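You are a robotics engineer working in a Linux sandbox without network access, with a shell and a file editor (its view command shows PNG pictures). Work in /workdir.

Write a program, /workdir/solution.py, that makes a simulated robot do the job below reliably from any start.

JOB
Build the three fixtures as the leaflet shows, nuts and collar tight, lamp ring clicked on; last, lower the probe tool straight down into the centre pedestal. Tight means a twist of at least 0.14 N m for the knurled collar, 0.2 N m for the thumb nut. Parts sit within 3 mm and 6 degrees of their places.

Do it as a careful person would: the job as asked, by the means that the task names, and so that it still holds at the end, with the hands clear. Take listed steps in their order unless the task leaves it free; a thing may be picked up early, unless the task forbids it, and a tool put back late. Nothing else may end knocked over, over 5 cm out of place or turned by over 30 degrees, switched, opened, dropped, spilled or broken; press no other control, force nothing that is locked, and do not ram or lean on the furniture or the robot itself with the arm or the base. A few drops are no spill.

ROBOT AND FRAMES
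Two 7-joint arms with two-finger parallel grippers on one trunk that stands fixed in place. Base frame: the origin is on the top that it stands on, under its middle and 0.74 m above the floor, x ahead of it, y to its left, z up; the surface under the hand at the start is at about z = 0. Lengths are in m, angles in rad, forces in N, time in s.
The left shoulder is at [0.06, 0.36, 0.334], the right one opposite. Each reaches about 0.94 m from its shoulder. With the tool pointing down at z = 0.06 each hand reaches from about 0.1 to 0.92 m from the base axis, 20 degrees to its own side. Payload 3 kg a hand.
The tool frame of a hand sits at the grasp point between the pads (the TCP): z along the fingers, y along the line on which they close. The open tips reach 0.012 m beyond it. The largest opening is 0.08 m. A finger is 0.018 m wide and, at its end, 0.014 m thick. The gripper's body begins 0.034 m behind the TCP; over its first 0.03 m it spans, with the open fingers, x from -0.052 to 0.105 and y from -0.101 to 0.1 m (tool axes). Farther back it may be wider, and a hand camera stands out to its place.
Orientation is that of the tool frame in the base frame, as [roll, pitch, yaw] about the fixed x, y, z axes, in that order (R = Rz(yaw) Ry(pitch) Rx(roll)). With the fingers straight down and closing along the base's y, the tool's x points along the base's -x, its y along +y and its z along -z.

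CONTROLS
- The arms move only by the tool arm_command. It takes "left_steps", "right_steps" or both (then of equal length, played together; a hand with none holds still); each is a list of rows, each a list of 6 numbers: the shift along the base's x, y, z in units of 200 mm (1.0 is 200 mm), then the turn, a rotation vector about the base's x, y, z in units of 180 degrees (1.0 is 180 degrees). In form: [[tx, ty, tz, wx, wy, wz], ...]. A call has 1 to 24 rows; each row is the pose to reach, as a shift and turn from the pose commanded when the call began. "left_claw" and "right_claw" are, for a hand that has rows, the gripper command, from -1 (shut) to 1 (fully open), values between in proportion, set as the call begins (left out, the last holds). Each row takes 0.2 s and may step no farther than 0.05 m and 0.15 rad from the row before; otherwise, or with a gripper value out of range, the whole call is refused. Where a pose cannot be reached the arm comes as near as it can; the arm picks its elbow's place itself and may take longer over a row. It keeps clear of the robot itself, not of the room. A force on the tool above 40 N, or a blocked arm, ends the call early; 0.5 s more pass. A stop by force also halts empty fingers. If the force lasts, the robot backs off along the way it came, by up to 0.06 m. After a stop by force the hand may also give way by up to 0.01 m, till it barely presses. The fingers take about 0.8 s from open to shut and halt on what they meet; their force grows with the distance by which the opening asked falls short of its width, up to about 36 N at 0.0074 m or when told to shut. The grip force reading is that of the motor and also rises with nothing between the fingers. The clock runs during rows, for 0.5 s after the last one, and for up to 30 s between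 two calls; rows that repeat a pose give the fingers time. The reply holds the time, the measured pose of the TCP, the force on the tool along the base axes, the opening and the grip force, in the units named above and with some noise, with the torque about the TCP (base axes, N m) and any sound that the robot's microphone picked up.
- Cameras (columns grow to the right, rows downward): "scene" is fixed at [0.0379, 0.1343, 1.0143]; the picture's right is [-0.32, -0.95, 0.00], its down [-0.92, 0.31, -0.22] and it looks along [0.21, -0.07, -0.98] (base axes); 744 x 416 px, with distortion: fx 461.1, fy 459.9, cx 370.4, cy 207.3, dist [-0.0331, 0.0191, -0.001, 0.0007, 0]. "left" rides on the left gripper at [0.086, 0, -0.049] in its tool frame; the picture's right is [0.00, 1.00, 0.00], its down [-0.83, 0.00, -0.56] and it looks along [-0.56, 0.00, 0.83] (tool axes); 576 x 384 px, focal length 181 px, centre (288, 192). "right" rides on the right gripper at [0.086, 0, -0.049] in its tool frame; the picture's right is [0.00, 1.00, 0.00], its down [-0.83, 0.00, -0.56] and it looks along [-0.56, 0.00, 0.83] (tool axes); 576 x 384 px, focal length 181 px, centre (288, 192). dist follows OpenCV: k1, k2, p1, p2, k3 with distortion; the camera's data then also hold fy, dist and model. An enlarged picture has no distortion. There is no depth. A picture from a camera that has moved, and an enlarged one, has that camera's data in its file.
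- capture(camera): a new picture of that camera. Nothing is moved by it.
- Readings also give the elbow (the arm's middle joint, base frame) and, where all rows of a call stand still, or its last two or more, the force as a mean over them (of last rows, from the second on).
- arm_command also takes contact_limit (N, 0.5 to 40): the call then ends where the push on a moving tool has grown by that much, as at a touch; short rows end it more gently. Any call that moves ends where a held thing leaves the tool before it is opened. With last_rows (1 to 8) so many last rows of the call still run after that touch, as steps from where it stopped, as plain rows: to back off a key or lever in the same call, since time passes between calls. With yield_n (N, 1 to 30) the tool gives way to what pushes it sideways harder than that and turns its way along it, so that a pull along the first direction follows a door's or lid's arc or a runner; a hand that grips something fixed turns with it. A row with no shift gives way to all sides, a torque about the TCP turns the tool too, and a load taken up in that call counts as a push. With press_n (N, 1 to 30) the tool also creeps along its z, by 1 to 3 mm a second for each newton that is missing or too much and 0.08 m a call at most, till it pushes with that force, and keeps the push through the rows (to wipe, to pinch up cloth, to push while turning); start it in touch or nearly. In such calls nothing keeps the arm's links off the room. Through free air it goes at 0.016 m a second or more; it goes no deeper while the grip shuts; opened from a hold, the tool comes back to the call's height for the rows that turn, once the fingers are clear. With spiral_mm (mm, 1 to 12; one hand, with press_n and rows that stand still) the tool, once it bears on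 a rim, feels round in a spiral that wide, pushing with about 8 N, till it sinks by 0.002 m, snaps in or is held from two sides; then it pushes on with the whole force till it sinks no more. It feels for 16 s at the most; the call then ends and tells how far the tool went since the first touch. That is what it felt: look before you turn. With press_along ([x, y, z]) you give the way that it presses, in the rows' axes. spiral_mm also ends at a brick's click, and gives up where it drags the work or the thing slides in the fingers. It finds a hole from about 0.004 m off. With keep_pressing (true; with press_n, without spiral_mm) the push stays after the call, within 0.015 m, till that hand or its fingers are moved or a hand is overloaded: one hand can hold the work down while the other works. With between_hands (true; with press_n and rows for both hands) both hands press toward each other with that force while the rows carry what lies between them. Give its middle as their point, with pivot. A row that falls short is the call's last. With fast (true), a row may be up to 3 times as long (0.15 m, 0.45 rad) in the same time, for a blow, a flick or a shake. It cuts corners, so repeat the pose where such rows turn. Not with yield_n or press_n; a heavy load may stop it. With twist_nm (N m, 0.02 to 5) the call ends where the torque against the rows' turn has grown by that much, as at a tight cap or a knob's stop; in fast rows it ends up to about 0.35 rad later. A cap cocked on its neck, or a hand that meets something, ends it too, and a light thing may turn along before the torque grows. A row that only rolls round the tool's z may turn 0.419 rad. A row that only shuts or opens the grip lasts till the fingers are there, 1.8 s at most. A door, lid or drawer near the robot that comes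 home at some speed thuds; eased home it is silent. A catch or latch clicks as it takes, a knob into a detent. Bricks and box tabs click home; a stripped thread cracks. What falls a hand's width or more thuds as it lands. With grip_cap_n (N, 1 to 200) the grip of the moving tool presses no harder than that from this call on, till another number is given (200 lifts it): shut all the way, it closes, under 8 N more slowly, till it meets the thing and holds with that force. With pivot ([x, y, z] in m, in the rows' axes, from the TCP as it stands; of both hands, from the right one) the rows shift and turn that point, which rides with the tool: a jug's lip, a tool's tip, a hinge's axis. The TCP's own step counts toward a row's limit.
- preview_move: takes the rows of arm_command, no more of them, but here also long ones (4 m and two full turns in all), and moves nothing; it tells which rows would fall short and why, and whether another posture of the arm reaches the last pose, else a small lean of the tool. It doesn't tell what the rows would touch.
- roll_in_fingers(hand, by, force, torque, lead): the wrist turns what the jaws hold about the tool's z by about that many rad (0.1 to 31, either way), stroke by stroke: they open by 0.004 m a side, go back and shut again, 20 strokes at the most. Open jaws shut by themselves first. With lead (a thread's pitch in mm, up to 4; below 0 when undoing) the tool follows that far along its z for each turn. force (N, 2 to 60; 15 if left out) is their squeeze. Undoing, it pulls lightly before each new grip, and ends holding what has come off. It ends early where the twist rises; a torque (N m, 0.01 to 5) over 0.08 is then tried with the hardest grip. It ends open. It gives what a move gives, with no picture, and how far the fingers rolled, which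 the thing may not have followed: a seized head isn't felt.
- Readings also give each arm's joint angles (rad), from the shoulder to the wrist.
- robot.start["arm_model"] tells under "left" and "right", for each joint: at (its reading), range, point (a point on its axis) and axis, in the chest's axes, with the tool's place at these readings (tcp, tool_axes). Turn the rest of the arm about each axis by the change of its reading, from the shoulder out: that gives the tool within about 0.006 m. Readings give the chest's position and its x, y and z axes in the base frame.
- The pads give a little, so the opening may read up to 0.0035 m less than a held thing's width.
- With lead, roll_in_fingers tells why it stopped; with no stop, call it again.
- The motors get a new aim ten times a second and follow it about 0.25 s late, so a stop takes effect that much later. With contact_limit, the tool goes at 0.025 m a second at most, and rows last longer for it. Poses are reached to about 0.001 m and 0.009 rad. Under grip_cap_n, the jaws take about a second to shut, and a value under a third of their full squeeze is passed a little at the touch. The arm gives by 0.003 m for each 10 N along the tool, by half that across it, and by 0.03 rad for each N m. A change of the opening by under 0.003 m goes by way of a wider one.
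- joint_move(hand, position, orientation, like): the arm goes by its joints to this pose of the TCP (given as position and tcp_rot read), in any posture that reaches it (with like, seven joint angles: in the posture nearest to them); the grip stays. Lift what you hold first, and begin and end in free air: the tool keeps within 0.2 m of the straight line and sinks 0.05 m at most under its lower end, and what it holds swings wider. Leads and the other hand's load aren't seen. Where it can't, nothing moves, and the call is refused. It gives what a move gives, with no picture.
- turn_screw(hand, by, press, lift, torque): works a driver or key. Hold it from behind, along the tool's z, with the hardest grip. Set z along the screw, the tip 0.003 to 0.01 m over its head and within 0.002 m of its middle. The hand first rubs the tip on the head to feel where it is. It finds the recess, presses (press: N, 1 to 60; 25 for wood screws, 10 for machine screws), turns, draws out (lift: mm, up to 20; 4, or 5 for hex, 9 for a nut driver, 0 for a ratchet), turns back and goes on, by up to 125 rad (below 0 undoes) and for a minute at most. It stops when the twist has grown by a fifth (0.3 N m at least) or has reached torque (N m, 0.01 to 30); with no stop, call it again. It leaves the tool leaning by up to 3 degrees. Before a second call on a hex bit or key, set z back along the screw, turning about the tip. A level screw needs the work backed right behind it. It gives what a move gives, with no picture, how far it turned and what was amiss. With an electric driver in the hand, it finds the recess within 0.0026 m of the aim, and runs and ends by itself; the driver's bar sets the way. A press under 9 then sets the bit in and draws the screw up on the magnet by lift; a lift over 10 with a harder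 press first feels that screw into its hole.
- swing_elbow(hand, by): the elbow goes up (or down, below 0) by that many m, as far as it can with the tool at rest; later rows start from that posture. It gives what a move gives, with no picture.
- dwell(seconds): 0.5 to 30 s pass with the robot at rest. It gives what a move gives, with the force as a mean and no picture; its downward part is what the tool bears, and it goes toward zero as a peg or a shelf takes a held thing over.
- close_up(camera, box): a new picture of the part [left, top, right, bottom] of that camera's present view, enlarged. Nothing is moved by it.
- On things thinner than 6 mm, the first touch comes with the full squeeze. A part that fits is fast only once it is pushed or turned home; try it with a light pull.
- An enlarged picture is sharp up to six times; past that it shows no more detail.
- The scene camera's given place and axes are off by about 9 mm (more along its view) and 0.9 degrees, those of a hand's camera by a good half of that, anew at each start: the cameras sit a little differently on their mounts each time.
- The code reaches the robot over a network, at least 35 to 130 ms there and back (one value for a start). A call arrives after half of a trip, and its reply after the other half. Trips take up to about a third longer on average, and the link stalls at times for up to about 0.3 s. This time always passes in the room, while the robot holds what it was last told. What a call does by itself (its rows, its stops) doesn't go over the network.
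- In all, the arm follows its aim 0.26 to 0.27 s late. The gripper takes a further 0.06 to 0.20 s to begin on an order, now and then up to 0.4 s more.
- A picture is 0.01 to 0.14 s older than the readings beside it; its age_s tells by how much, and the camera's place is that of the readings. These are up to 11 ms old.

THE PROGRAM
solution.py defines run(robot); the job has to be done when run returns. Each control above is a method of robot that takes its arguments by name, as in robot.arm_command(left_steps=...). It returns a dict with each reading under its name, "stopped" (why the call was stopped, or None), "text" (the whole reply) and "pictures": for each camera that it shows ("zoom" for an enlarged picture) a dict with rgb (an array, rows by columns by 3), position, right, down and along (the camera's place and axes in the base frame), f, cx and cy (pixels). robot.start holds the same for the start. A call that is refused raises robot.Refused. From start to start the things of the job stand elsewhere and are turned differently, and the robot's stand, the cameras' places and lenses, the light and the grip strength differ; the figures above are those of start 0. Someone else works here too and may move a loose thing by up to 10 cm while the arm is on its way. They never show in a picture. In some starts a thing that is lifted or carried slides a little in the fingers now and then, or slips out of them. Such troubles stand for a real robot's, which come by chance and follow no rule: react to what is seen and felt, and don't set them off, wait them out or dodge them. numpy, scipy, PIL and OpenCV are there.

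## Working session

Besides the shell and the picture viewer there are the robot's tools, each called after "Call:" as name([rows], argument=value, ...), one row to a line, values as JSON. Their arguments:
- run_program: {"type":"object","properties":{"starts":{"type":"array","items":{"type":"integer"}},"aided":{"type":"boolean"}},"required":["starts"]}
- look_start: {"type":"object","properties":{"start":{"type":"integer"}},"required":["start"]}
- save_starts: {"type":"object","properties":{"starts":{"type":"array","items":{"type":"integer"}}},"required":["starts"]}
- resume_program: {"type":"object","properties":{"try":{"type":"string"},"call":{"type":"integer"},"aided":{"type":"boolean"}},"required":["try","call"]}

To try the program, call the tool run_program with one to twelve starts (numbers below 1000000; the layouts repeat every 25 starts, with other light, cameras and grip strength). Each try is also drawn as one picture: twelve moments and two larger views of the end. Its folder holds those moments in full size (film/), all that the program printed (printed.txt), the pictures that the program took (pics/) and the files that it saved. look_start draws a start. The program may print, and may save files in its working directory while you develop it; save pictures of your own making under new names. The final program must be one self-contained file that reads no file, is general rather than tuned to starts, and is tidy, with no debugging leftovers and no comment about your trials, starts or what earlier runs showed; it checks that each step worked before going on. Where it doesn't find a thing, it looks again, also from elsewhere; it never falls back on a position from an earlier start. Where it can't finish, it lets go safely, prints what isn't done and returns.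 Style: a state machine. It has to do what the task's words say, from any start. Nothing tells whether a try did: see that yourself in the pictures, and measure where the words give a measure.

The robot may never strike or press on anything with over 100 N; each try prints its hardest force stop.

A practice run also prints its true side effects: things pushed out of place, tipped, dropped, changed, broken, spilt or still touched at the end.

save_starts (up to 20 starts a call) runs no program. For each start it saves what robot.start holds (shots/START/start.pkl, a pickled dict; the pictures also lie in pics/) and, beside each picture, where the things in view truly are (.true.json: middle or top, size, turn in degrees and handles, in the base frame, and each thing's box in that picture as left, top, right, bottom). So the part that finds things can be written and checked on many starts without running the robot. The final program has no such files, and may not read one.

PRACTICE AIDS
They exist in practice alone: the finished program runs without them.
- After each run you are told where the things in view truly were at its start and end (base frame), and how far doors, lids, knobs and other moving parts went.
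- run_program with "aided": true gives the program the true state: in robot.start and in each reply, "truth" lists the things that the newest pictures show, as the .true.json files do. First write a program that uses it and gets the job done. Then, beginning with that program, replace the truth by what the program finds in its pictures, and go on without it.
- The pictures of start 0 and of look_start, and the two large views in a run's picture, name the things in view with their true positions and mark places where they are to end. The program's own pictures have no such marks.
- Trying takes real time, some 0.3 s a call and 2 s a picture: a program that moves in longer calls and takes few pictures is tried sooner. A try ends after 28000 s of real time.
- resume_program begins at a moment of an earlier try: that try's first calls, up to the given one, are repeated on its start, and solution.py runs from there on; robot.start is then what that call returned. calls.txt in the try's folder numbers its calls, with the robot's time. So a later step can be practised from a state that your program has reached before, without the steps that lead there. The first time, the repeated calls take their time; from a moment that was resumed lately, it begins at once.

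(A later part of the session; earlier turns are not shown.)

View /workdir/runs/045_start14/film.png

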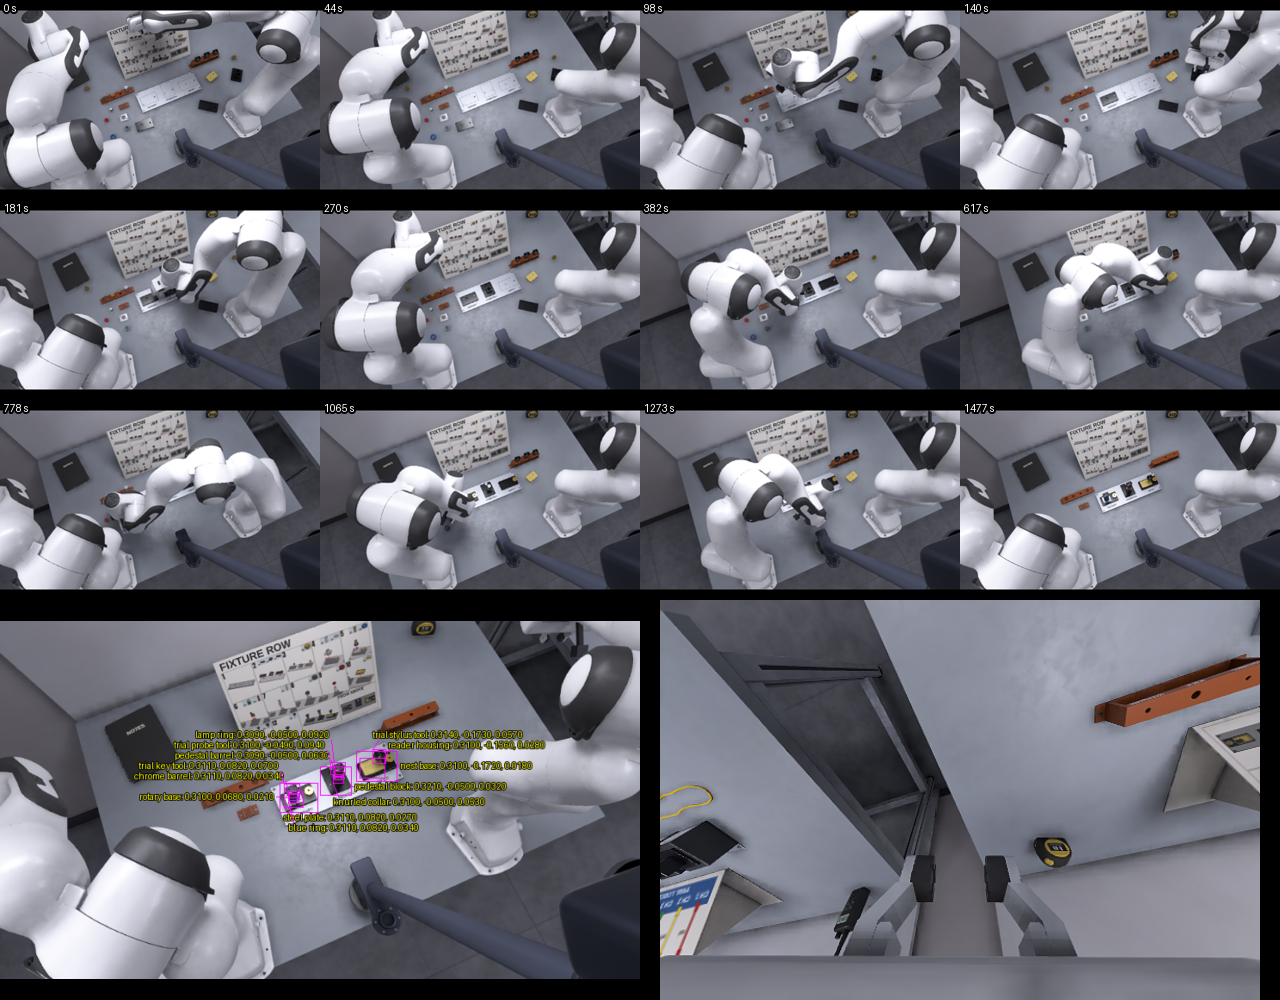

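```bash
cd /workdir && sed -n '/NEXT_STEP knurled collar/,/NEXT_STEP lamp/p' runs/045_start14/log.txt | sed -E 's/q\[[^]]*\]//' | grep -v preview | sed -n '/seat\|SEAT/,$p' | cut -c1-330 | head -70
```

```text
S175 #486 APPROACH knurled collar real 878 right grip (0.0 0.0 18.0 y90.0 t0.0) w27 goal (309.7 -49.5 46.2 y-30.0 t0.0) SEAT
   #487 t1085 l3   -> (204.2 -23.6 104.0 y-74.7 t34.9) o35.5 F[0.3, -0.2, -0.4] T[0.02, 0.02, 0.0]  
   #488 t1088 l0 joint_move  -> (469.2 270.6 194.7 y-26.8 t17.9) o35.5 F[-0.1, -0.1, 0.7] T[0.01, -0.01, 0.0]  
   #489 t1090 l0 joint_move  -> (359.4 640.8 279.7 y19.9 t0.2) o35.5 F[0.1, 0.3, 0.1] T[0.03, -0.04, 0.02]  
   #490 t1091 l2   -> (360.4 639.9 279.5 y19.8 t0.2) o35.5 F[-0.5, -0.2, -0.5] T[0.01, -0.01, 0.02]  
   #491 t1094 r0 joint_move  -> (468.7 -256.3 187.3 y20.1 t0.3) o22.3 F[0.2, -1.2, 0.0] T[0.0, 0.02, 0.03]  
   #492 t1096 r0 joint_move  -> (190.3 26.0 99.2 y60.7 t0.3) o22.3 F[-0.4, 0.1, 0.5] T[-0.02, -0.02, -0.04]  
   #494 t1098 r4  {'right_claw': -0.12} -> (191.3 25.7 63.3 y60.6 t0.2) o35.3 F[0.4, -0.2, 0.6] T[0.0, -0.03, -0.02]  
  FIT84 refine knurled collar sup 1.00 n326 d=[ 0.06 -0.55  0.04] (190.7 24.9 0.1 y-29.5 t0.0)
S176 #495 GRASP knurled collar real 887 
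   #496 t1100 r5   -> (190.2 23.9 27.5 y60.6 t0.2) o35.3 F[0.0, 0.0, -0.2] T[0.01, -0.02, 0.01]  
   #497 t1101 r4   -> (191.5 24.3 28.7 y60.6 t0.2) o35.3 F[-0.7, -0.4, -0.3] T[-0.01, 0.05, 0.0]  
   #498 t1102 r4   -> (190.1 25.2 28.1 y60.6 t0.3) o35.3 F[-0.4, 0.6, -1.3] T[0.02, 0.01, 0.02]  
  *#499 t1104 r5  {'contact_limit': 6} -> (191.0 25.1 18.2 y60.6 t0.3) o35.3 F[0.5, 0.1, -0.8] T[0.0, -0.02, 0.03]  
   #500 t1105 r1  {'right_claw': -1.0} -> (191.1 25.1 18.2 y60.6 t0.3) o27.2 F[0.3, -0.2, 0.2] T[0.0, -0.02, 0.01]  
S177 #500 CARRY knurled collar real 890 
   #501 t1107 r4   -> (192.4 24.6 90.0 y60.6 t0.3) o27.2 F[0.5, 0.1, -0.2] T[-0.03, 0.02, 0.0]  
   #503 t1110 r10   -> (310.1 -49.3 128.4 y59.8 t0.2) o27.2 F[-0.2, 0.4, 0.5] T[-0.02, 0.02, -0.01]  
   #505 t1111 r4   -> (309.9 -49.3 128.3 y59.8 t0.2) o27.2 F[-0.1, -0.5, 0.1] T[0.0, -0.01, 0.02]  
S178 #505 ALIGN knurled collar real 895 
  FIT85 in_hand knurled collar sup 0.95 n282 d=[-0.   0.   0.1] (309.6 -49.8 110.2 y-30.3 t0.1)
    slid 0.95 0.95 [-0.13 -0.    0.19] [-0.2  -0.04 -0.  ]
  FIT86 refine pedestal barrel sup 0.98 n224 d=[0.05 0.07 0.04] (309.8 -49.4 31.9 y-90.0 t0.0)
S179 #506 INSERT knurled collar real 896 
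   #507 t1113 r4   -> (310.1 -48.1 113.5 y59.7 t0.2) o27.2 F[0.0, -0.4, 0.2] T[0.05, 0.02, -0.01]  
   #508 t1114 r4   -> (309.2 -48.1 113.6 y59.8 t0.2) o27.2 F[-0.1, 0.1, 0.1] T[0.02, 0.02, 0.02]  
   #509 t1116 r4   -> (310.4 -49.4 113.1 y60.3 t0.3) o27.2 F[0.1, 0.2, 0.1] T[-0.01, 0.0, -0.02]  
  *#510 t1118 r23  {'contact_limit': 7} -> (311.3 -48.7 105.6 y60.3 t0.3) o27.2 F[0.0, 0.2, -0.4] T[-0.03, -0.03, 0.0]  stop row 5: TOUCH
  *#511 t1135 r3  {'press_n': 10, 'press_along': [0, 0, -1], 'spiral_mm': 2} -> (309.8 -49.0 104.8 y58.8 t0.4) o27.2 F[0.3, 1.3, 7.0] T[0.0, 0.1, -0.02]  the right: [-0.0017, -0.0006, -0.0005]
   #512 t1136 r5   -> (308.5 -51.0 124.6 y61.0 t0.2) o27.2 F[-0.2, -0.2, -0.6] T[0.02, 0.01, -0.01]  
PRINT knurled collar: it did not go in
S180 #512 ALIGN knurled collar real 925 
  FIT87 in_hand knurled collar sup 0.97 n275 d=[-0.98 -1.58  0.88] (307.3 -53.1 107.5 y-29.0 t6.2)
    slid 0.97 0.97 [-1.85  0.09  0.88] [-6.24  0.09  0.01]
  FIT88 refine pedestal barrel sup 0.99 n177 d=[ 0.67 -0.17  0.06] (310.4 -49.5 31.9 y-90.0 t0.1)
S181 #513 INSERT knurled collar real 926 
   #514 t1138 r5   -> (309.1 -51.6 109.5 y61.0 t6.1) o27.2 F[-0.1, -0.8, -0.2] T[0.0, 0.0, 0.0]  
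   #515 t1140 r4   -> (309.8 -50.5 111.0 y61.0 t6.1) o27.2 F[0.5, 0.5, -0.5] T[-0.02, -0.01, 0.0]  
   #516 t1141 r4   -> (310.3 -49.3 111.0 y60.4 t6.5) o27.2 F[0.5, -0.1, -0.2] T[-0.02, 0.01, -0.02]  
   #517 t1143 r4   -> (311.1 -49.3 112.5 y59.9 t6.5) o27.2 F[0.0, 0.0, 0.5] T[0.03, 0.02, 0.01]  
  *#518 t1144 r23  {'contact_limit': 7} -> (310.8 -48.8 104.0 y59.9 t6.5) o27.1 F[-0.4, 0.6, -0.1] T[0.02, -0.02, -0.04]  stop row 6: TOUCH
  *#519 t1151 r3  {'press_n': 10, 'press_along': [0, 0, -1], 'spiral_mm': 3} -> (310.0 -50.1 66.8 y60.4 t6.9) o27.0 F[-0.3, -0.5, 0.7] T[-0.01, 0.03, -0.02]  the right: [-0.0011, -0.0015, -0.0369] | stop row 3: SANK
S182 #519 SCREW knurled collar real 940 
  *#520 t1155 r15  {'press_n': 4, 'press_along': [0, 0, -1], 'twist_nm': 0.22} -> (309.8 -51.5 66.2 y-48.9 t6.3) o27.0 F[-1.7, -4.3, 5.8] T[-0.28, 0.35, 0.04]  
   #521 t1156 r1  {'right_claw': -0.12} -> (309.9 -51.6 66.0 y-49.0 t6.1) o35.3 F[-0.2, 1.6, 0.1] T[-0.01, 0.0, -0.01]  
   #522 t1157 r3   -> (310.9 -48.2 64.7 y-49.0 t0.8) o35.3 F[-0.4, -0.2, 0.0] T[-0.01, -0.05, -0.04]  
  *#523 t1208 r0 roll_in_fingers {'by': 11.2, 'force': 20, 'torque': 0.22, 'lead': 1.0} -> (309.4 -50.3 63.9 y29.5 t0.7) o41.9 F[0.0, 0.3, -0.4] T[0.0, 0.03, 0.01]  fingers rolled: 11.205 | strokes: 5
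   #524 t1209 r2   -> (311.2 -49.8 65.0 y29.5 t0.0) o41.9 F[-0.4, 0.4, -0.4] T[0.03, -0.02, 0.0]  
  *#525 t1228 r0 roll_in_fingers {'by': np.float64(3.32), 'force': 20, 'torque': 0.22, 'lead': 1.0} -> (309.7 -50.2 63.9 y19.4 t0.4) o41.9 F[-0.6, 0.3, 0.0] T[0.03, 0.0, 0.02]  fingers rolled: 3.316 | strokes: 3
S183 #525 TIGHTEN knurled collar real 1007 
   #526 t1229 r1  {'right_claw': -0.12} -> (309.7 -50.2 63.9 y19.4 t0.4) o34.9 F[-0.3, -0.3, -0.6] T[0.01, 0.02, -0.01]  
   #527 t1232 r12   -> (310.5 -49.0 68.9 y111.2 t0.2) o34.9 F[-0.2, -0.4, 0.4] T[-0.02, 0.03, 0.0]  
   #528 t1233 r3   -> (310.7 -49.2 65.4 y111.0 t0.2) o34.9 F[-0.2, 0.2, -0.6] T[0.0, 0.02, 0.01]  
   #529 t1234 r1  {'right_claw': -1.0} -> (310.3 -49.4 65.2 y111.0 t0.1) o26.4 F[-1.9, -0.1, 0.1] T[0.02, 0.04, 0.01]  
  *#530 t1238 r19  {'twist_nm': 0.22} -> (310.9 -49.7 65.1 y-15.9 t0.3) o26.4 F[-0.8, -1.2, 0.7] T[-0.03, -0.01, -0.04]  stop row 17: the torque grew by the amount asked
S184 #530 RELEASE knurled collar real 1016 height 1.70
   #531 t1240 r1  {'right_claw': -0.12} -> (310.9 -49.7 65.1 y-15.9 t0.3) o35.6 F[-0.4, -0.3, 0.1] T[0.0, 0.03, 0.02]  
   #532 t1241 r5   -> (311.2 -50.7 111.0 y-15.9 t0.3) o35.6 F[0.1, 0.1, 0.1] T[0.02, 0.01, -0.02]  
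S185 #532 CHECK knurled collar real 1017 
  FIT89 refine knurled collar sup 0.92 n238 d=[ 1.06 -0.38  0.03] (309.8 -49.5 46.3 y-30.0 t0.0)
S186 #533 PLAN knurled collar real 1018 
S187 #533 NEXT_STEP lamp ring real 1018 
```

Call:
run_program(starts=[16,17,18,19])

```text
start 16: the program ran to its end; ended at 3587 s after 1256 calls; force stops 1, the hardest at 40 N; side effects: fixture bench tape measure was pushed out of place; picture: runs/046_start16/film.png
truly, at the start (base frame, m): rotary base middle [0.231, 0.421, 0.009], turned -64.0 degrees; steel plate middle [0.329, 0.392, 0.011], turned -91.0 degrees; chrome barrel middle [0.405, 0.488, 0.022], turned -90.0 degrees; blue ring middle [0.307, 0.547, 0.005], turned -98.0 degrees; brass core middle [0.405, 0.446, 0.02], turned -90.0 degrees; trial key tool middle [0.405, -0.125, 0.056], turned -90.0 degrees; pedestal block middle [0.221, -0.243, 0.02], turned -125.0 degrees; green cell middle [0.379, 0.605, 0.013], turned -91.0 degrees; spring contact middle [0.405, 0.404, 0.024], turned -90.0 degrees; pedestal barrel middle [0.405, 0.362, 0.035], turned -90.0 degrees; trial probe tool middle [0.405, -0.069, 0.047], turned -90.0 degrees; nest base middle [0.158, -0.101, 0.006], turned -106.0 degrees; reader housing middle [0.244, -0.089, 0.007], turned -107.0 degrees; trial stylus tool middle [0.405, -0.181, 0.047], turned -90.0 degrees; knurled collar middle [0.331, 0.494, 0.007], turned -62.0 degrees; lamp ring middle [0.134, 0.452, 0.005], turned -110.0 degrees
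truly, at the end (base frame, m): rotary base middle [0.31, 0.268, 0.021], turned -90.0 degrees; steel plate middle [0.31, 0.282, 0.027], turned 90.0 degrees; chrome barrel middle [0.31, 0.282, 0.034], turned -61.0 degrees; blue ring middle [0.31, 0.283, 0.034], turned -8.0 degrees; brass core middle [0.31, 0.282, 0.045], turned -93.0 degrees; trial key tool middle [0.405, -0.125, 0.056], turned -90.0 degrees; pedestal block middle [0.321, 0.15, 0.032], turned -90.0 degrees; green cell middle [0.379, 0.605, 0.013], turned -91.0 degrees; spring contact middle [0.309, 0.15, 0.042], turned -89.0 degrees; pedestal barrel middle [0.405, 0.362, 0.035], turned -90.0 degrees; trial probe tool middle [0.406, -0.069, 0.047], turned -91.0 degrees; nest base middle [0.31, 0.028, 0.018], turned -91.0 degrees; reader housing middle [0.244, -0.089, 0.007], turned -107.0 degrees; trial stylus tool middle [0.405, -0.181, 0.047], turned -90.0 degrees; knurled collar middle [0.331, 0.494, 0.007], turned -62.0 degrees; lamp ring middle [0.134, 0.452, 0.005], turned -110.0 degrees
second thumb nut: it is not where it was
steel plate: the fingers did not close on it
steel plate: it is not where it was
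steel plate: it could not be slid
green cell: it is not where it was
green cell: it is not where it was
green cell: the fingers did not close on it
green cell: it is not where it was
green cell: the fingers met something on their way to it
green cell: the fingers did not close on it
green cell: the fingers did not close on it
green cell: the fingers did not close on it
green cell: the fingers did not close on it
green cell: the fingers did not close on it
green cell: the fingers did not close on it
green cell: the fingers did not close on it
Stopped at the green cell: the fingers did not close on it.
Not done: green cell, pedestal barrel, knurled collar, lamp ring, reader housing, key tool, stylus tool, probe tool

start 17: the program ran to its end; ended at 1382 s after 574 calls; force stops 0; side effects: none; picture: runs/046_start17/film.png
truly, at the start (base frame, m): rotary base middle [0.164, 0.083, 0.009], turned -68.0 degrees; steel plate middle [0.198, 0.209, 0.003], turned -106.0 degrees; chrome barrel middle [0.405, 0.288, 0.022], turned -90.0 degrees; blue ring middle [0.132, 0.263, 0.005], turned -127.0 degrees; brass core middle [0.405, 0.246, 0.02], turned -90.0 degrees; trial key tool middle [0.405, -0.325, 0.056], turned -90.0 degrees; pedestal block middle [0.304, -0.41, 0.02], turned -76.0 degrees; green cell middle [0.246, 0.263, 0.013], turned -87.0 degrees; spring contact middle [0.405, 0.204, 0.024], turned -90.0 degrees; pedestal barrel middle [0.405, 0.162, 0.035], turned -90.0 degrees; trial probe tool middle [0.405, -0.269, 0.047], turned -90.0 degrees; nest base middle [0.223, -0.274, 0.006], turned -57.0 degrees; reader housing middle [0.327, -0.322, 0.007], turned -97.0 degrees; trial stylus tool middle [0.405, -0.381, 0.047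], turned -90.0 degrees; knurled collar middle [0.277, 0.194, 0.007], turned -61.0 degrees; lamp ring middle [0.168, 0.325, 0.005], turned -61.0 degrees
truly, at the end (base frame, m): rotary base middle [0.31, 0.068, 0.021], turned -90.0 degrees; steel plate middle [0.31, 0.082, 0.027], turned -90.0 degrees; chrome barrel middle [0.31, 0.082, 0.034], turned -89.0 degrees; blue ring middle [0.31, 0.081, 0.034], turned -88.0 degrees; brass core middle [0.31, 0.082, 0.045], turned -95.0 degrees; trial key tool middle [0.405, -0.325, 0.056], turned -90.0 degrees; pedestal block middle [0.321, -0.05, 0.032], turned -89.0 degrees; green cell middle [0.346, -0.05, 0.031], turned 91.0 degrees; spring contact middle [0.31, -0.05, 0.042], turned -91.0 degrees; pedestal barrel middle [0.31, -0.05, 0.063], turned -91.0 degrees; trial probe tool middle [0.405, -0.269, 0.047], turned -90.0 degrees; nest base middle [0.31, -0.172, 0.018], turned -90.0 degrees; reader housing middle [0.327, -0.322, 0.007], turned -97.0 degrees; trial stylus tool middle [0.405, -0.381, 0.047], turned -90.0 degrees; knurled collar middle [0.31, -0.05, 0.053], turned -60.0 degrees; lamp ring middle [0.168, 0.325, 0.005], turned -61.0 degrees
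pedestal block: it slipped out of the fingers
nest base: it slipped out of the fingers
blue ring: there is no way to grip it
blue ring: it could not be slid
blue ring: it slipped out of the fingers
lamp ring: there is no way to grip it
lamp ring: there is no way to grip it
lamp ring: there is no way to grip it
lamp ring: there is no way to grip it
Stopped at the lamp ring: there is no way to grip it.
Not done: lamp ring, reader housing, key tool, stylus tool, probe tool

start 18: the program ran to its end; ended at 1678 s after 771 calls; force stops 0; side effects: none; picture: runs/046_start18/film.png
truly, at the start (base frame, m): rotary base middle [0.138, 0.105, 0.009], turned -75.0 degrees; steel plate middle [0.255, 0.204, 0.003], turned -97.0 degrees; chrome barrel middle [0.405, 0.288, 0.022], turned -90.0 degrees; blue ring middle [0.169, 0.281, 0.005], turned -91.0 degrees; brass core middle [0.405, 0.246, 0.02], turned -90.0 degrees; trial key tool middle [0.405, -0.325, 0.056], turned -90.0 degrees; pedestal block middle [0.319, -0.468, 0.02], turned -90.0 degrees; green cell middle [0.317, 0.347, 0.013], turned -66.0 degrees; spring contact middle [0.405, 0.204, 0.024], turned -90.0 degrees; pedestal barrel middle [0.405, 0.162, 0.035], turned -90.0 degrees; trial probe tool middle [0.405, -0.269, 0.047], turned -90.0 degrees; nest base middle [0.208, -0.355, 0.006], turned -76.0 degrees; reader housing middle [0.313, -0.356, 0.007], turned -86.0 degrees; trial stylus tool middle [0.405, -0.381, 0.047], turned -90.0 degrees; knurled collar middle [0.255, 0.262, 0.007], turned -82.0 degrees; thumb nut middle [0.494, 0.283, 0.009], turned -120.0 degrees
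truly, at the end (base frame, m): rotary base middle [0.31, 0.068, 0.021], turned -90.0 degrees; steel plate middle [0.31, 0.082, 0.027], turned -90.0 degrees; chrome barrel middle [0.31, 0.082, 0.034], turned -89.0 degrees; blue ring middle [0.311, 0.081, 0.034], turned -51.0 degrees; brass core middle [0.311, 0.081, 0.045], turned -91.0 degrees; trial key tool middle [0.311, 0.081, 0.07], turned -90.0 degrees; pedestal block middle [0.321, -0.05, 0.032], turned -89.0 degrees; green cell middle [0.346, -0.049, 0.031], turned -122.0 degrees; spring contact middle [0.31, -0.05, 0.042], turned -91.0 degrees; pedestal barrel middle [0.31, -0.05, 0.063], turned -90.0 degrees; trial probe tool middle [0.309, -0.049, 0.094], turned -90.0 degrees; nest base middle [0.31, -0.172, 0.018], turned -90.0 degrees; reader housing middle [0.309, -0.156, 0.028], turned -90.0 degrees; trial stylus tool middle [0.313, -0.172, 0.057], turned -91.0 degrees; knurled collar middle [0.31, -0.05, 0.053], turned -119.0 degrees; lamp ring middle [0.31, -0.05, 0.092], turned -159.0 degrees
nest base: it could not be slid
first thumb nut: it slipped out of the fingers

start 19: the program ran to its end; ended at 1935 s after 808 calls; force stops 2, the hardest at 40 N; side effects: none; picture: runs/046_start19/film.png
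truly, at the start (base frame, m): steel plate middle [0.22, 0.232, 0.003], turned -111.0 degrees; chrome barrel middle [0.405, 0.288, 0.022], turned -90.0 degrees; blue ring middle [0.194, 0.297, 0.005], turned -126.0 degrees; brass core middle [0.405, 0.246, 0.02], turned -90.0 degrees; trial key tool middle [0.405, -0.325, 0.056], turned -90.0 degrees; pedestal block middle [0.234, -0.459, 0.02], turned -119.0 degrees; green cell middle [0.239, 0.411, 0.013], turned -85.0 degrees; spring contact middle [0.405, 0.204, 0.024], turned -90.0 degrees; pedestal barrel middle [0.405, 0.162, 0.035], turned -90.0 degrees; trial probe tool middle [0.405, -0.269, 0.047], turned -90.0 degrees; nest base middle [0.141, -0.216, 0.006], turned -113.0 degrees; reader housing middle [0.339, -0.322, 0.007], turned -98.0 degrees; trial stylus tool middle [0.405, -0.381, 0.047], turned -90.0 degrees; knurled collar middle [0.36, 0.329, 0.007], turned -104.0 degrees; lamp ring middle [0.382, 0.397, 0.005], turned -61.0 degrees; thumb nut middle [0.505, 0.385, 0.009], turned -113.0 degrees
truly, at the end (base frame, m): rotary base middle [0.31, 0.068, 0.021], turned -90.0 degrees; steel plate middle [0.22, 0.232, 0.003], turned -111.0 degrees; chrome barrel middle [0.31, 0.082, 0.034], turned -90.0 degrees; blue ring middle [0.194, 0.297, 0.005], turned -126.0 degrees; brass core middle [0.405, 0.246, 0.02], turned -90.0 degrees; trial key tool middle [0.405, -0.325, 0.056], turned -90.0 degrees; pedestal block middle [0.321, -0.05, 0.032], turned -90.0 degrees; green cell middle [0.239, 0.411, 0.013], turned -85.0 degrees; spring contact middle [0.405, 0.204, 0.024], turned -90.0 degrees; pedestal barrel middle [0.405, 0.162, 0.035], turned -90.0 degrees; trial probe tool middle [0.405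, -0.268, 0.047], turned -93.0 degrees; nest base middle [0.31, -0.14, 0.018], turned 90.0 degrees; reader housing middle [0.339, -0.322, 0.007], turned -98.0 degrees; trial stylus tool middle [0.405, -0.381, 0.047], turned -90.0 degrees; knurled collar middle [0.36, 0.329, 0.007], turned -104.0 degrees; lamp ring middle [0.382, 0.397, 0.005], turned -61.0 degrees
pedestal block: it slipped out of the fingers
second thumb nut: it is not where it was
second thumb nut: it slipped out of the fingers
steel plate: the fingers met something on their way to it
steel plate: the fingers met something on their way to it
steel plate: the fingers met something on their way to it
steel plate: the fingers met something on their way to it
steel plate: the fingers met something on their way to it
steel plate: the fingers met something on their way to it
steel plate: the fingers met something on their way to it
steel plate: the fingers met something on their way to it
steel plate: the fingers met something on their way to it
steel plate: the fingers met something on their way to it
steel plate: the fingers met something on their way to it
steel plate: the fingers met something on their way to it
Stopped at the steel plate: the fingers met something on their way to it.
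Not done: steel plate, brass core, blue ring, spring contact, green cell, pedestal barrel, knurled collar, lamp ring, reader housing, key tool, stylus tool, probe tool
```

```bash
cd /workdir; cp -r src src_046; ./ls1 runs/046_start1[6789]; sed -n '/ MAP /,/NEXT_STEP/p' runs/046_start19/log.txt | cut -c1-120
```

```text
== runs/046_start16
S4 161s rotary base: dragL search×2 insp fetchL seatR
S26 252s pedestal block: fetchR insp seatR
S43 317s nest base: search×2 insp seatL spiral
S74 559s second thumb nut: seatL [is not where was] search×5 insp search×3 insp search×2 insp search×3 insp search×3 insp search×1 insp search×5 insp seatL
S117 1359s chrome barrel: fetchL seatR spiral
S133 1438s steel plate: insp fetchL 40N! [fingers did not close ] insp [is not where was] search×2 insp dragL [could not be slid] search×2 insp dragL search×2 insp fetchR seatR spiral
S185 1701s blue ring: search×5 insp search×2 insp fetchL seatR
S210 1874s spring contact: seatL spiral
S220 1921s green cell: fetchR [is not where was] search×2 insp search×1 insp search×4 insp search×1 insp search×1 insp search×2 insp search×1 insp search×2 insp search×1 insp search×2 insp search×2 insp search×1 insp search×2 insp search×1 insp search×2 insp search×1 insp search×3 insp search×2 insp passL insp [is not where was] search×2 insp search×1 insp search×2 insp fetchL [fingers did not close ] insp [is not where was] refused search×2 insp search×1 insp fetchL [fingers met something ] insp fetchL [fingers did not close ] insp fetchL [fingers did not close ] insp fetchL [fingers did not close ] insp fetchL [fingers did not close ] insp fetchL [fingers did not close ] insp fetchL [fingers did not close ] insp fetchL [fingers did not close ] GIVEUP(S323)
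== runs/046_start17
S14 184s pedestal block: fetchR [slipped out of fingers] search×2 insp fetchR seatR spiral
S38 313s nest base: dragR search×2 insp fetchR [slipped out of fingers] search×2 insp seatL
S92 715s chrome barrel: seatL spiral
S123 825s blue ring: [there is no way to gri] insp dragL [could not be slid] search×2 insp fetchL seatL [slipped out of fingers] search×2 insp seatR spiral
S203 1190s lamp ring: [there is no way to gri] insp [there is no way to gri] insp [there is no way to gri] insp [there is no way to gri] GIVEUP(S211)
== runs/046_start18
S30 229s nest base: dragR [could not be slid] search×2 insp dragR search×2 insp fetchR seatL spiral
S58 362s first thumb nut: seatL [slipped out of fingers] search×2 insp dragL search×2 insp passR
S104 850s chrome barrel: seatL spiral
S114 882s steel plate: insp seatR spiral
S135 963s blue ring: fetchL dragL search×2 insp fetchL seatL
S169 1064s green cell: seatR spiral
S207 1290s lamp ring: dragL search×2 insp fetchL seatR
S256 1448s stylus tool: seatR spiral
== runs/046_start19
S20 198s pedestal block: fetchR [slipped out of fingers] search×2 insp seatL
S38 376s nest base: fetchL insp fetchL insp seatL spiral insp
S71 718s second thumb nut: seatL [is not where was] search×3 insp search×1 insp search×2 insp search×2 insp search×10 insp search×3 insp fetchR [slipped out of fingers] search×2 insp fetchR seatL
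S126 1545s chrome barrel: seatL spiral
S136 1570s steel plate: insp fetchL 40N! [fingers met something ] insp fetchR 40N! [fingers met something ] insp fetchR [fingers met something ] insp fetchL [fingers met something ] insp fetchR [fingers met something ] insp fetchR [fingers met something ] insp fetchR [fingers met something ] insp fetchR [fingers met something ] insp fetchR [fingers met something ] insp seatR [fingers met something ] insp seatR refused [fingers met something ] insp fetchL [fingers met something ] GIVEUP(S185)
S3 #41 MAP rotary base real 61 
     base plate (310.0 -50.2 -0.0 y-90.0 t0.0)
     leaflet (497.5 43.9 0.1 y-93.6 t61.8)
     parts rack (404.7 225.0 0.0 y-89.9 t0.1)
     chrome barrel (404.6 288.0 4.0 y-89.9 t0.1)
     brass core (404.6 246.0 4.0 y-89.9 t0.1)
     spring contact (404.7 204.0 4.0 y-89.9 t0.1)
     pedestal barrel (404.7 162.0 4.0 y-89.9 t0.1)
     tool rack (404.6 -324.9 -0.0 y-90.0 t0.0)
     probe tool (404.6 -268.9 14.5 y-90.0 t0.0)
     key tool (404.6 -324.9 25.5 y-90.0 t0.0)
     stylus tool (404.5 -380.9 12.0 y-90.0 t0.0)
     first thumb nut (504.3 384.6 0.0 y0.0 t0.0)
     second thumb nut (504.3 384.6 0.0 y0.0 t0.0)
     blue ring (194.6 297.0 -0.1 y0.0 t0.0)
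     lamp ring (382.3 396.5 0.0 y0.0 t0.0)
     reader housing (338.3 -321.6 0.0 y-98.4 t0.0)
     pedestal block (233.4 -458.4 0.0 y-119.1 t0.1)
     nest base (159.1 -184.0 0.0 y67.8 t0.0)
     rotary base (131.4 193.6 -0.1 y-113.2 t0.0)
     steel plate (220.1 231.9 -3.4 y69.2 t2.0)
     plate stand (331.0 212.3 -0.0 y90.3 t0.0)
     green cell (239.5 410.2 -0.0 y0.0 t0.0)
     knurled collar (360.2 328.9 0.0 y-0.0 t0.0)
S4 #41 NEXT_STEP rotary base real 142 
```

```bash
cd /workdir && sed -n 140,455p src/f_plan.py
```

```text
def hands_fit(giver, taker):
    """Whether one hand can close on a part that the other holds, and the other then let go."""
    for moving, still in ((taker, giver), (giver, taker)):
        points = still.pose.to_world(skin(gripper(still.width - MM)))
        for back, opening in ((0, 0), (0, CLEARANCE), (0.01, CLEARANCE), (0.025, CLEARANCE)):
            if distance(gripper(moving.width + opening), (moving.pose * Pose(UP * back)).to_local(points)).min() < 0.2 * MM:
                return False
    return True


class Scene:
    """Where the things were last seen, and the ways between them."""

    def __init__(self, arms):
        self.arms, self.things = arms, {}
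        self.fittings = [rod(*size, *arm.base[:2] / MM) for arm in arms for size in ((103, 0, 98), (96, 98, 160))] + MAST
        self.columns = skin(self.fittings, 8 * MM)

    def __getitem__(self, kind):
        return self.things[kind].pose

    def __setitem__(self, kind, pose):
        self.things[kind] = Thing(kind, pose)

    def others(self, *kinds):
        return [thing for kind, thing in self.things.items() if kind not in kinds]

    def obstacles(self, *kinds, near=None):
        """Points on the arms' bases and on all things but these."""
        points = np.vstack([self.columns] + [thing.points for thing in self.others(*kinds)])
        return points if near is None else nearby(points, near, 0.21)

    def blockers(self, kind, point):
        """The things that may hide a part of this one."""
        return [(thing.pose, thing.kind.shape) for thing in self.others(kind, LEAFLET)
                if np.linalg.norm(thing.pose.p - point) < thing.kind.size + kind.reach + 0.06]

    def over_plate(self, point):
        return distance(BASE_PLATE.shape[:1], self[BASE_PLATE].to_local(point * [1, 1, 0] + UP * 6 * MM)) < 0

    def let_down(self, kind, pose):
        """Where a thing at this pose comes to lie, on the table or on the base plate."""
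        middle = pose.to_world(kind.middle)
        return kind.at_rest(pose).shifted(np.r_[middle[:2], BASE_PLATE.face * self.over_plate(middle)])

    def seat(self, step):
        return Pose.level((self[step.host] * step.seat).p, self[BASE_PLATE].yaw)

    def clearance(self, opening, load=None):
        """A test of whether a hand pose is well clear of all things. load: a kind and its pose in the hand."""
        points = self.obstacles(*load[:1] if load else ())

        def clear(hand):
            close = nearby(points, hand.to_world(UP * 0.1), 0.24)
            if load and min(part_room(load[0], hand * load[1], close), load[0].lowest(hand * load[1])) < 12 * MM:
                return False
            return room(hand.shifted(-UP * 0.012), opening, close) > 3 * MM

        return clear

    def hazard(self, kind, ways):
        """How risky it is to carry a part along each of the ways (rows of points): by length, height and what is underneath."""
        things = [(self.columns, 2, 0.07), (self.things[LEAFLET].points, 8, 0.1)]
        things += [(thing.points, 1, 0.06) for thing in self.others(kind, BASE_PLATE, LEAFLET)]
        crowd = sum(weight * np.maximum(1 - cKDTree(points[:, :2]).query(ways[..., :2], distance_upper_bound=berth)[0] / berth, 0)
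                    for points, weight, berth in things)
        rate = 0.5 + crowd + ways[..., 2] / 0.1 + 3 * (np.abs(ways[..., 1]) > 0.5)
        return (rate[:, 1:] * np.linalg.norm(np.diff(ways, axis=1), axis=-1)).sum(1)

    def route(self, arm, start, joints, path, opening, load=None, bows=(0,)):
        """The lowest and safest clear way from the start to the path: up, across by the joints, then down.

        bows: by how much the way across may bend to the side.
        """
        side = np.cross(UP, path[0].p - start.p)
        bows = [unit(side + 1e-9) * bow for bow in bows if abs(bow) <= np.linalg.norm(side) / 2]
        clear, points = self.clearance(opening, load), self.obstacles(*load[:1] if load else ())
        best, least = None, np.inf

        def ascent(pose, height):
            """Back along the fingers first, if the arm has room for that, then straight up."""
            backed = pose * Pose(UP * min(max(height - pose.p[2], 0) / max(pose.R[2, 2], 0.5), HOVER.p[2]))
            backed = pose if arm.slack(backed) < 0 and clear(pose) else backed
            return [backed, backed.shifted(UP * max(height - backed.p[2], 0))]

        def passable(hands, bow):
            return all(clear(hand) and arm.apart(hand) > min(arm.apart(start), 0) - 0.02 and (not bow.any() or arm.slack(hand) > 0)
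                       for k in (2, 4, 3, 1) for hand in hands[k:-1:4])

        for height in np.arange(min(start.p[2], path[0].p[2]), 0.4, 0.012):
            up, down = ascent(start, height), ascent(path[0], height)[::-1] + path[:1]
            if min(room(pose, opening, nearby(points, pose.p, 0.3)) for pose in (down[0], down[2])) < 0:
                break
            if not (clear(up[1]) and clear(down[0])):
                continue
            first, arrival = arm.chain.follow(joints, arm.trace([start] + up)), arm.posture(down + path[1:])
            if first is None or not arrival:
                continue
            ways = arm.ways(first, arrival[0], int(np.abs(arrival[0] - first) @ [40, 40, 30, 30, 15, 15, 7]) + 2, bows)
            risks = self.hazard(load and load[0], np.array([[hand.p for hand in way] for way in ways])) if bows[1:] else np.zeros(1)
            for k in np.argsort(risks):
                if risks[k] < least and passable(ways[k], bows[k]):
                    best, least = Route(up, down, bows[k], first, *arrival), risks[k]
            if risks.min() >= least:
                break
        return best

    @staticmethod
    def effort(arm, pose, grip, points, leeway=0.0):
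        """How awkward it is for the arm to take this grip on a part at this pose. leeway: by how much the limits are eased."""
        hand = pose * grip.pose
        slack = min(arm.slack(hand), arm.slack(hand * HOVER))
        if slack < -leeway or hand.tilt > 60 * DEG:
            return np.inf
        gap = np.inf
        for back in (0, 0.015, 0.04):
            gap = min(gap, room(hand * Pose(UP * back), grip.width + CLEARANCE, points))
            if gap < 2 * MM - leeway:
                return np.inf
        return ((max(14 * MM - gap, 0) / (4 * MM)) ** 2 + (max(30 * MM - slack, 0) / (12 * MM)) ** 2
                + (arm.roll(hand) / 1.5) ** 2 + (np.linalg.norm(hand.p - arm.base) / 0.4) ** 2 + np.linalg.norm(grip.pose.p[:2]) / 0.012)

    def viewpoints(self, kind):
        """Arms and hand poses from which to look closely at a thing, the easiest and least obstructed first."""
        spot, rated = Pose(self[kind].to_world(kind.middle)), []
        points, blockers = self.obstacles(near=spot.p), self.blockers(kind, spot.p)
        marks = self.things[kind].points[::len(kind.skin) // 30]
        for arm, way, lean, back in product(self.arms, range(0, 360, 30), (0, 20, 40), (0.06, 0.1)):
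            grip = Grip(hand_pose((0, 0, 0), way * DEG, lean * DEG) * Pose(UP * (back + kind.reach / 2)), 0.04)
            effort, eye = self.effort(arm, spot, grip, points), (spot * grip.pose * CAMERA).p
            if effort < np.inf:
                unseen = sum(hidden(marks, eye, pose, shape, 0).mean() for pose, shape in blockers)
                rated.append((effort + 10 * unseen + 100 * back, (arm, spot * grip.pose)))
        return easiest(rated)


class Planner:
    """The ways to get a step's part from where it lies toward its seat."""

    def __init__(self, scene, step):
        self.scene, self.step, self.kind = scene, step, step.part
        self.pose, self.seat = scene[step.part], scene.seat(step)
        self.places = {arm: self.rated(arm, self.seat, step.grips()) for arm in scene.arms}
        self.meetings = {}

    def plans(self):
        yield from self.assemblies(self.pose)
        rest, picks = self.kind.at_rest(self.pose), easiest(self.picks(self.pose))
        stands = list(islice(self.free_spots(Pose()), 30)) if picks and self.kind not in TOOLS else []
        yield from self.fetches([(arm, grip) for arm, grip in picks if grip.pose.tilt < 60 * DEG], stands)
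        if picks and rest.tilt > DEG:
            yield from self.passes(stands)
            yield from self.fetches(picks, list(islice(self.free_spots(rest), 20)))
        recessed = self.kind in (NEST, HOUSING) and self.pose.tilt < 5 * DEG
        for fingers in (self.presses, self.pushers) if recessed else (self.pushers, self.presses):
            yield from self.drags(fingers)

    def rated(self, arm, pose, grips):
        """Those of the grips that the arm can take on the part at this pose, each with its effort."""
        points = self.scene.obstacles(self.kind, near=pose.p)
        rated = [(self.scene.effort(arm, pose, grip, points), grip) for grip in grips]
        return [(effort, grip) for effort, grip in rated if effort < np.inf]

    def picks(self, pose, passable=False):
        """Rated pairs of an arm and a grip, upright or leaning, that take the part at this pose."""
        step, kind = self.step, self.kind
        for lean in LEANS:
            if passable:
                grips = [grip for grip in step.grips_from_above(pose, step.waist, lean) if grip.pose.tilt > 85 * DEG]
            else:
                grips = step.grips_from_above(pose, step.waist + step.neck + step.ends, lean) if pose.tilt > 5 * DEG else []
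                grips += step.grips(lean)
            for arm in self.scene.arms:
                for effort, grip in self.rated(arm, pose, grips):
                    if room(grip.pose.shifted(UP), grip.width + CLEARANCE, kind.skin + UP) > MM:
                        yield effort + ((pose * grip.pose).tilt / (20 * DEG)) ** 2, (arm, grip)

    def seating(self, arm, grip, yaw):
        """The effort and the plan by which the arm seats the part that it holds, its hand turning from this yaw; or None."""
        ends = [(effort + 0.2 * abs(wrap((self.seat * end.pose).yaw - yaw)), end.pose)
                for effort, end in self.places[arm] if same_hold(self.kind, end, grip)]
        effort, end = min(ends, key=lambda rated: rated[0], default=(0, None))
        return end and (effort, Plan(arm, grip, self.seat * end * grip.pose.inv(), Purpose.SEAT))

    def assemblies(self, pose):
        """Ways to take the part from this pose straight to its seat, the easiest first."""
        plans = []
        for arm in self.scene.arms:
            for effort, grip in self.rated(arm, pose, self.step.grips()) if self.places[arm] else ():
                seating = self.seating(arm, grip, (pose * grip.pose).yaw)
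                plans += [(effort + seating[0], seating[1])] if seating else []
        return easiest(plans)

    def free_spots(self, rest):
        """Places on the table from which the part, lying in this way, can go on; the safest to get to first."""
        scene, kind, upright = self.scene, self.kind, rest.tilt < DEG
        spots = step_grid((0.15, 0.025), (0.475, 0.025), 0) + [0.29, 0, 0]
        spots = spots[cKDTree(scene.obstacles(kind)[:, :2]).query(spots[:, :2])[0] > min(kind.reach, 0.03) + 0.022]
        yaws = np.array([0, 2, -2, 4, 1, -1, 3, -3]) * np.pi / 4
        if upright:
            yaws = scene[BASE_PLATE].yaw + yaws[:4 if kind.period else 1]
        risks = [scene.hazard(kind, np.linspace(end.p * [1, 1, 0], spots, 15, axis=1)) for end in (self.pose, self.seat)]
        for spot in spots[np.argsort(1.5 * risks[0] + risks[1])]:
            for goal in (Pose.level(spot, yaw) * rest for yaw in yaws):
                if (min(np.linalg.norm(spot - arm.base) for arm in scene.arms) > 0.335
                        and part_room(kind, goal, scene.obstacles(kind, near=spot)) > 18 * MM
                        and (self.assemblies(goal) if upright else any(
                            effort < 14 and any(self.hand_overs(arm, grip, MEETINGS)) for effort, (arm, grip) in self.picks(goal, True)))):
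                    yield goal

    def set_down(self, arm, grip, spots):
        """A plan to put the held part on the first of the spots that suits the grip, or None."""
        for spot in spots:
            turns = [0.0]
            if not self.kind.period and spot.tilt < DEG:
                turns = self.pose.yaw - spot.yaw + arm.bearing(spot.p) - arm.bearing(self.pose.p) + np.array([0, 1, -1, 2]) * np.pi / 2
            for goal in (spot * Pose.level((0, 0, 0), yaw) for yaw in turns):
                if any(effort < 14 for effort, _ in self.rated(arm, goal.shifted(UP * 4 * MM), [grip])):
                    return Plan(arm, grip, goal, Purpose.FETCH)
        return None

    def fetches(self, picks, spots):
        """Ways to lift an awkward part to a free spot."""
        return filter(None, (self.set_down(arm, grip, spots) for arm, grip in picks))

    def meeting(self, holds, places):
        """The part's pose at the first of the places where both arms reach their grips, or None. holds: (arm, grip) twice."""
        (giver, given), (taker, taken) = holds
        half = np.arccos(np.clip(given.pose.R[:, 2] @ taken.pose.R[:, 2], -1, 1)) / 2
        slant, wanted = turn([-taker.side * half, 0, 0]), turn([-giver.side * half, 0, 0])[:, 2]
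        stances = [Pose((0, 0, 0), slant @ turn(UP * roll * DEG)) * taken.pose.inv() for roll in range(0, 360, 30)]
        stances = easiest((-wanted @ (pose * given.pose).R[:, 2], pose) for pose in stances if wanted @ (pose * given.pose).R[:, 2] > 0.9)
        clear = {arm: self.scene.clearance(grip.width + CLEARANCE, (self.kind, grip.pose.inv())) for arm, grip in holds}
        for pose in (place * stance for place in places for stance in stances):
            paths = {arm: [pose * grip.pose * STAND_OFF, pose * grip.pose] for arm, grip in holds}
            hands = [(arm, hand) for arm, path in paths.items() for hand in path[::-1]]
            if (all(arm.slack(hand) > 0 for arm, hand in hands) and all(clear[arm](hand) for arm, hand in hands)
                    and all(arm.posture(path) for arm, path in paths.items())):
                return pose
        return None

    def hand_overs(self, giver, given, levels):
        """The other arm's grips on the top of the part that this arm holds, each with the part's pose as they meet."""
        taker = self.scene.arms[giver is self.scene.arms[0]]
        for level, taken in product(levels, self.step.grips()):
            if self.kind.period or not 0.14 < abs(taken.pose.R[:, 1] @ given.pose.R[:, 1]) < 0.99:
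                relation = given.pose.inv() * taken.pose
                key = giver, level, taken.width, *np.round(np.r_[relation.p / (2 * MM), relation.R.flat / np.array(0.1)])
                if key not in self.meetings:
                    pose = hands_fit(given, taken) and self.meeting(((giver, given), (taker, taken)), level)
                    self.meetings[key] = pose and pose * given.pose
                if self.meetings[key] and (self.kind not in TOOLS or self.seating(taker, taken, 0)):
                    yield taker, taken, self.meetings[key] * given.pose.inv()

    def passes(self, stands):
        """Ways to pick up a toppled part and pass it to the other hand, which takes it by its top; the lowest first."""
        for level, (giver, given) in product(MEETINGS, easiest(self.picks(self.pose, passable=True))):
            for taker, taken, meeting in self.hand_overs(giver, given, [level]):
                seating = self.kind is not CORE and self.seating(taker, taken, (meeting * taken.pose).yaw)
                sequel = seating[1] if seating else self.set_down(taker, taken, stands)
                if sequel:
                    yield Plan(giver, given, meeting, Purpose.PASS, sequel)

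    def presses(self, ahead):
        """Rated arms, poses and openings that set the edge of the shut fingertips on the part, to catch in its recesses."""
        kind, thing = self.kind, self.scene.things[self.kind]
        column = UP * np.arange(kind.reach, -kind.reach, -0.5 * MM)[:, None] + thing.pose.to_world(kind.middle)
        for behind in (0, 0.008, -0.008):
            depth = distance(kind.shape, thing.pose.to_local(column - ahead * behind))
            spot = column[np.argmax(depth < 0)] - ahead * behind
            for arm, roll, lean in product(self.scene.arms, np.arange(-180, 180, 30) * DEG, LEANS) if depth.min() < -2 * MM else ():
                hand = hand_pose(spot, arm.bearing(spot) + roll, lean) * Pose((-7.5 * MM * np.sign(lean), 0, 11 * MM))
                if arm.slack(hand) > 0 and room(hand.shifted(UP * 3 * MM), 0, thing.points) > 0:
                    yield abs(behind) / 0.004, (arm, hand.shifted(-UP * 4 * MM), 0)

    def pushers(self, ahead):
        """Rated arms, poses and openings that put the side of a finger right behind the part as it is to go ahead."""
        points, middle, side = self.scene.things[self.kind].points, self.pose.to_world(self.kind.middle), np.cross(UP, ahead)
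        in_line = points[np.abs((points - middle) @ side) < 8 * MM]
        back = (middle + ahead * (((in_line - middle) @ ahead).min() - 5 * MM)) * [1, 1, 0]
        faces = ((0, FINGER), (FULL_OPENING, -FULL_OPENING / 2), (FULL_OPENING, FULL_OPENING / 2 + FINGER))
        low, high = in_line[:, 2].min(), in_line[:, 2].max()
        rises = [rise * MM for rise in (2, 4, 8, 14) if rise * MM < high - low - 2.5 * MM]
        for arm, way, lean, (opening, face), rise in product(self.scene.arms, (side, -side), LEANS, faces, rises):
            tip = back - ahead * face + way * 2.5 * MM * np.sign(lean) + UP * (low + rise)
            hand = hand_pose(tip + UP * (tip_drop(lean) + 1.5 * MM), np.arctan2(way[1], way[0]), lean)
            if arm.slack(hand) > 0 and room(hand, opening, points) > MM:
                yield rise / 0.004, (arm, hand, opening)

    def drags(self, fingers):
        """Ways to slide a part that cannot be gripped to a place where it can, with the fingers set on in that manner."""
        scene, pose, kind = self.scene, self.pose, self.kind
        points, others = scene.obstacles(kind, near=pose.p), np.vstack([thing.points for thing in scene.others(kind)])
        tree = cKDTree(others[others[:, 2] > kind.lowest(pose) + 2 * MM])
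        outward = min(scene.arms, key=lambda arm: np.linalg.norm(pose.p - arm.base)).bearing(pose.p)

        def crowding(offset):
            return np.count_nonzero(tree.query(scene.things[kind].points + offset, distance_upper_bound=6 * MM)[0] < np.inf)

        @lru_cache(maxsize=None)
        def starts(way):
            return easiest((effort + abs(arm.roll(hand)) + hand.tilt + 12 * np.linalg.norm(hand.p - arm.base), (arm, hand, opening))
                           for effort, (arm, hand, opening) in fingers(turn(UP * way)[:, 0]) if room(hand, opening, points) > 2 * MM)

        for length, way in product((0.06, 0.08, 0.04, 0.1, 0.13, 0.16), outward + np.array(sorted(range(-180, 180, 15), key=abs)) * DEG):
            shift = turn(UP * way)[:, 0] * length
            lane, goal = np.linspace(0, 1, 9)[1:, None] * shift, pose.shifted(shift)
            if crowding(shift) or max(map(crowding, lane)) > crowding(0):
                continue
            plans = (Plan(arm, Grip(pose.inv() * hand, opening - CLEARANCE), goal, Purpose.DRAG) for arm, hand, opening in starts(way)
                     if all(arm.slack(moved) > 0 and room(moved, opening, points) > 2 * MM for moved in map(hand.shifted, lane)))
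            plans = list(islice(plans, 2))
            if plans and any(effort < 14 for effort, _ in self.picks(scene.let_down(kind, goal))):
                yield from plans
```

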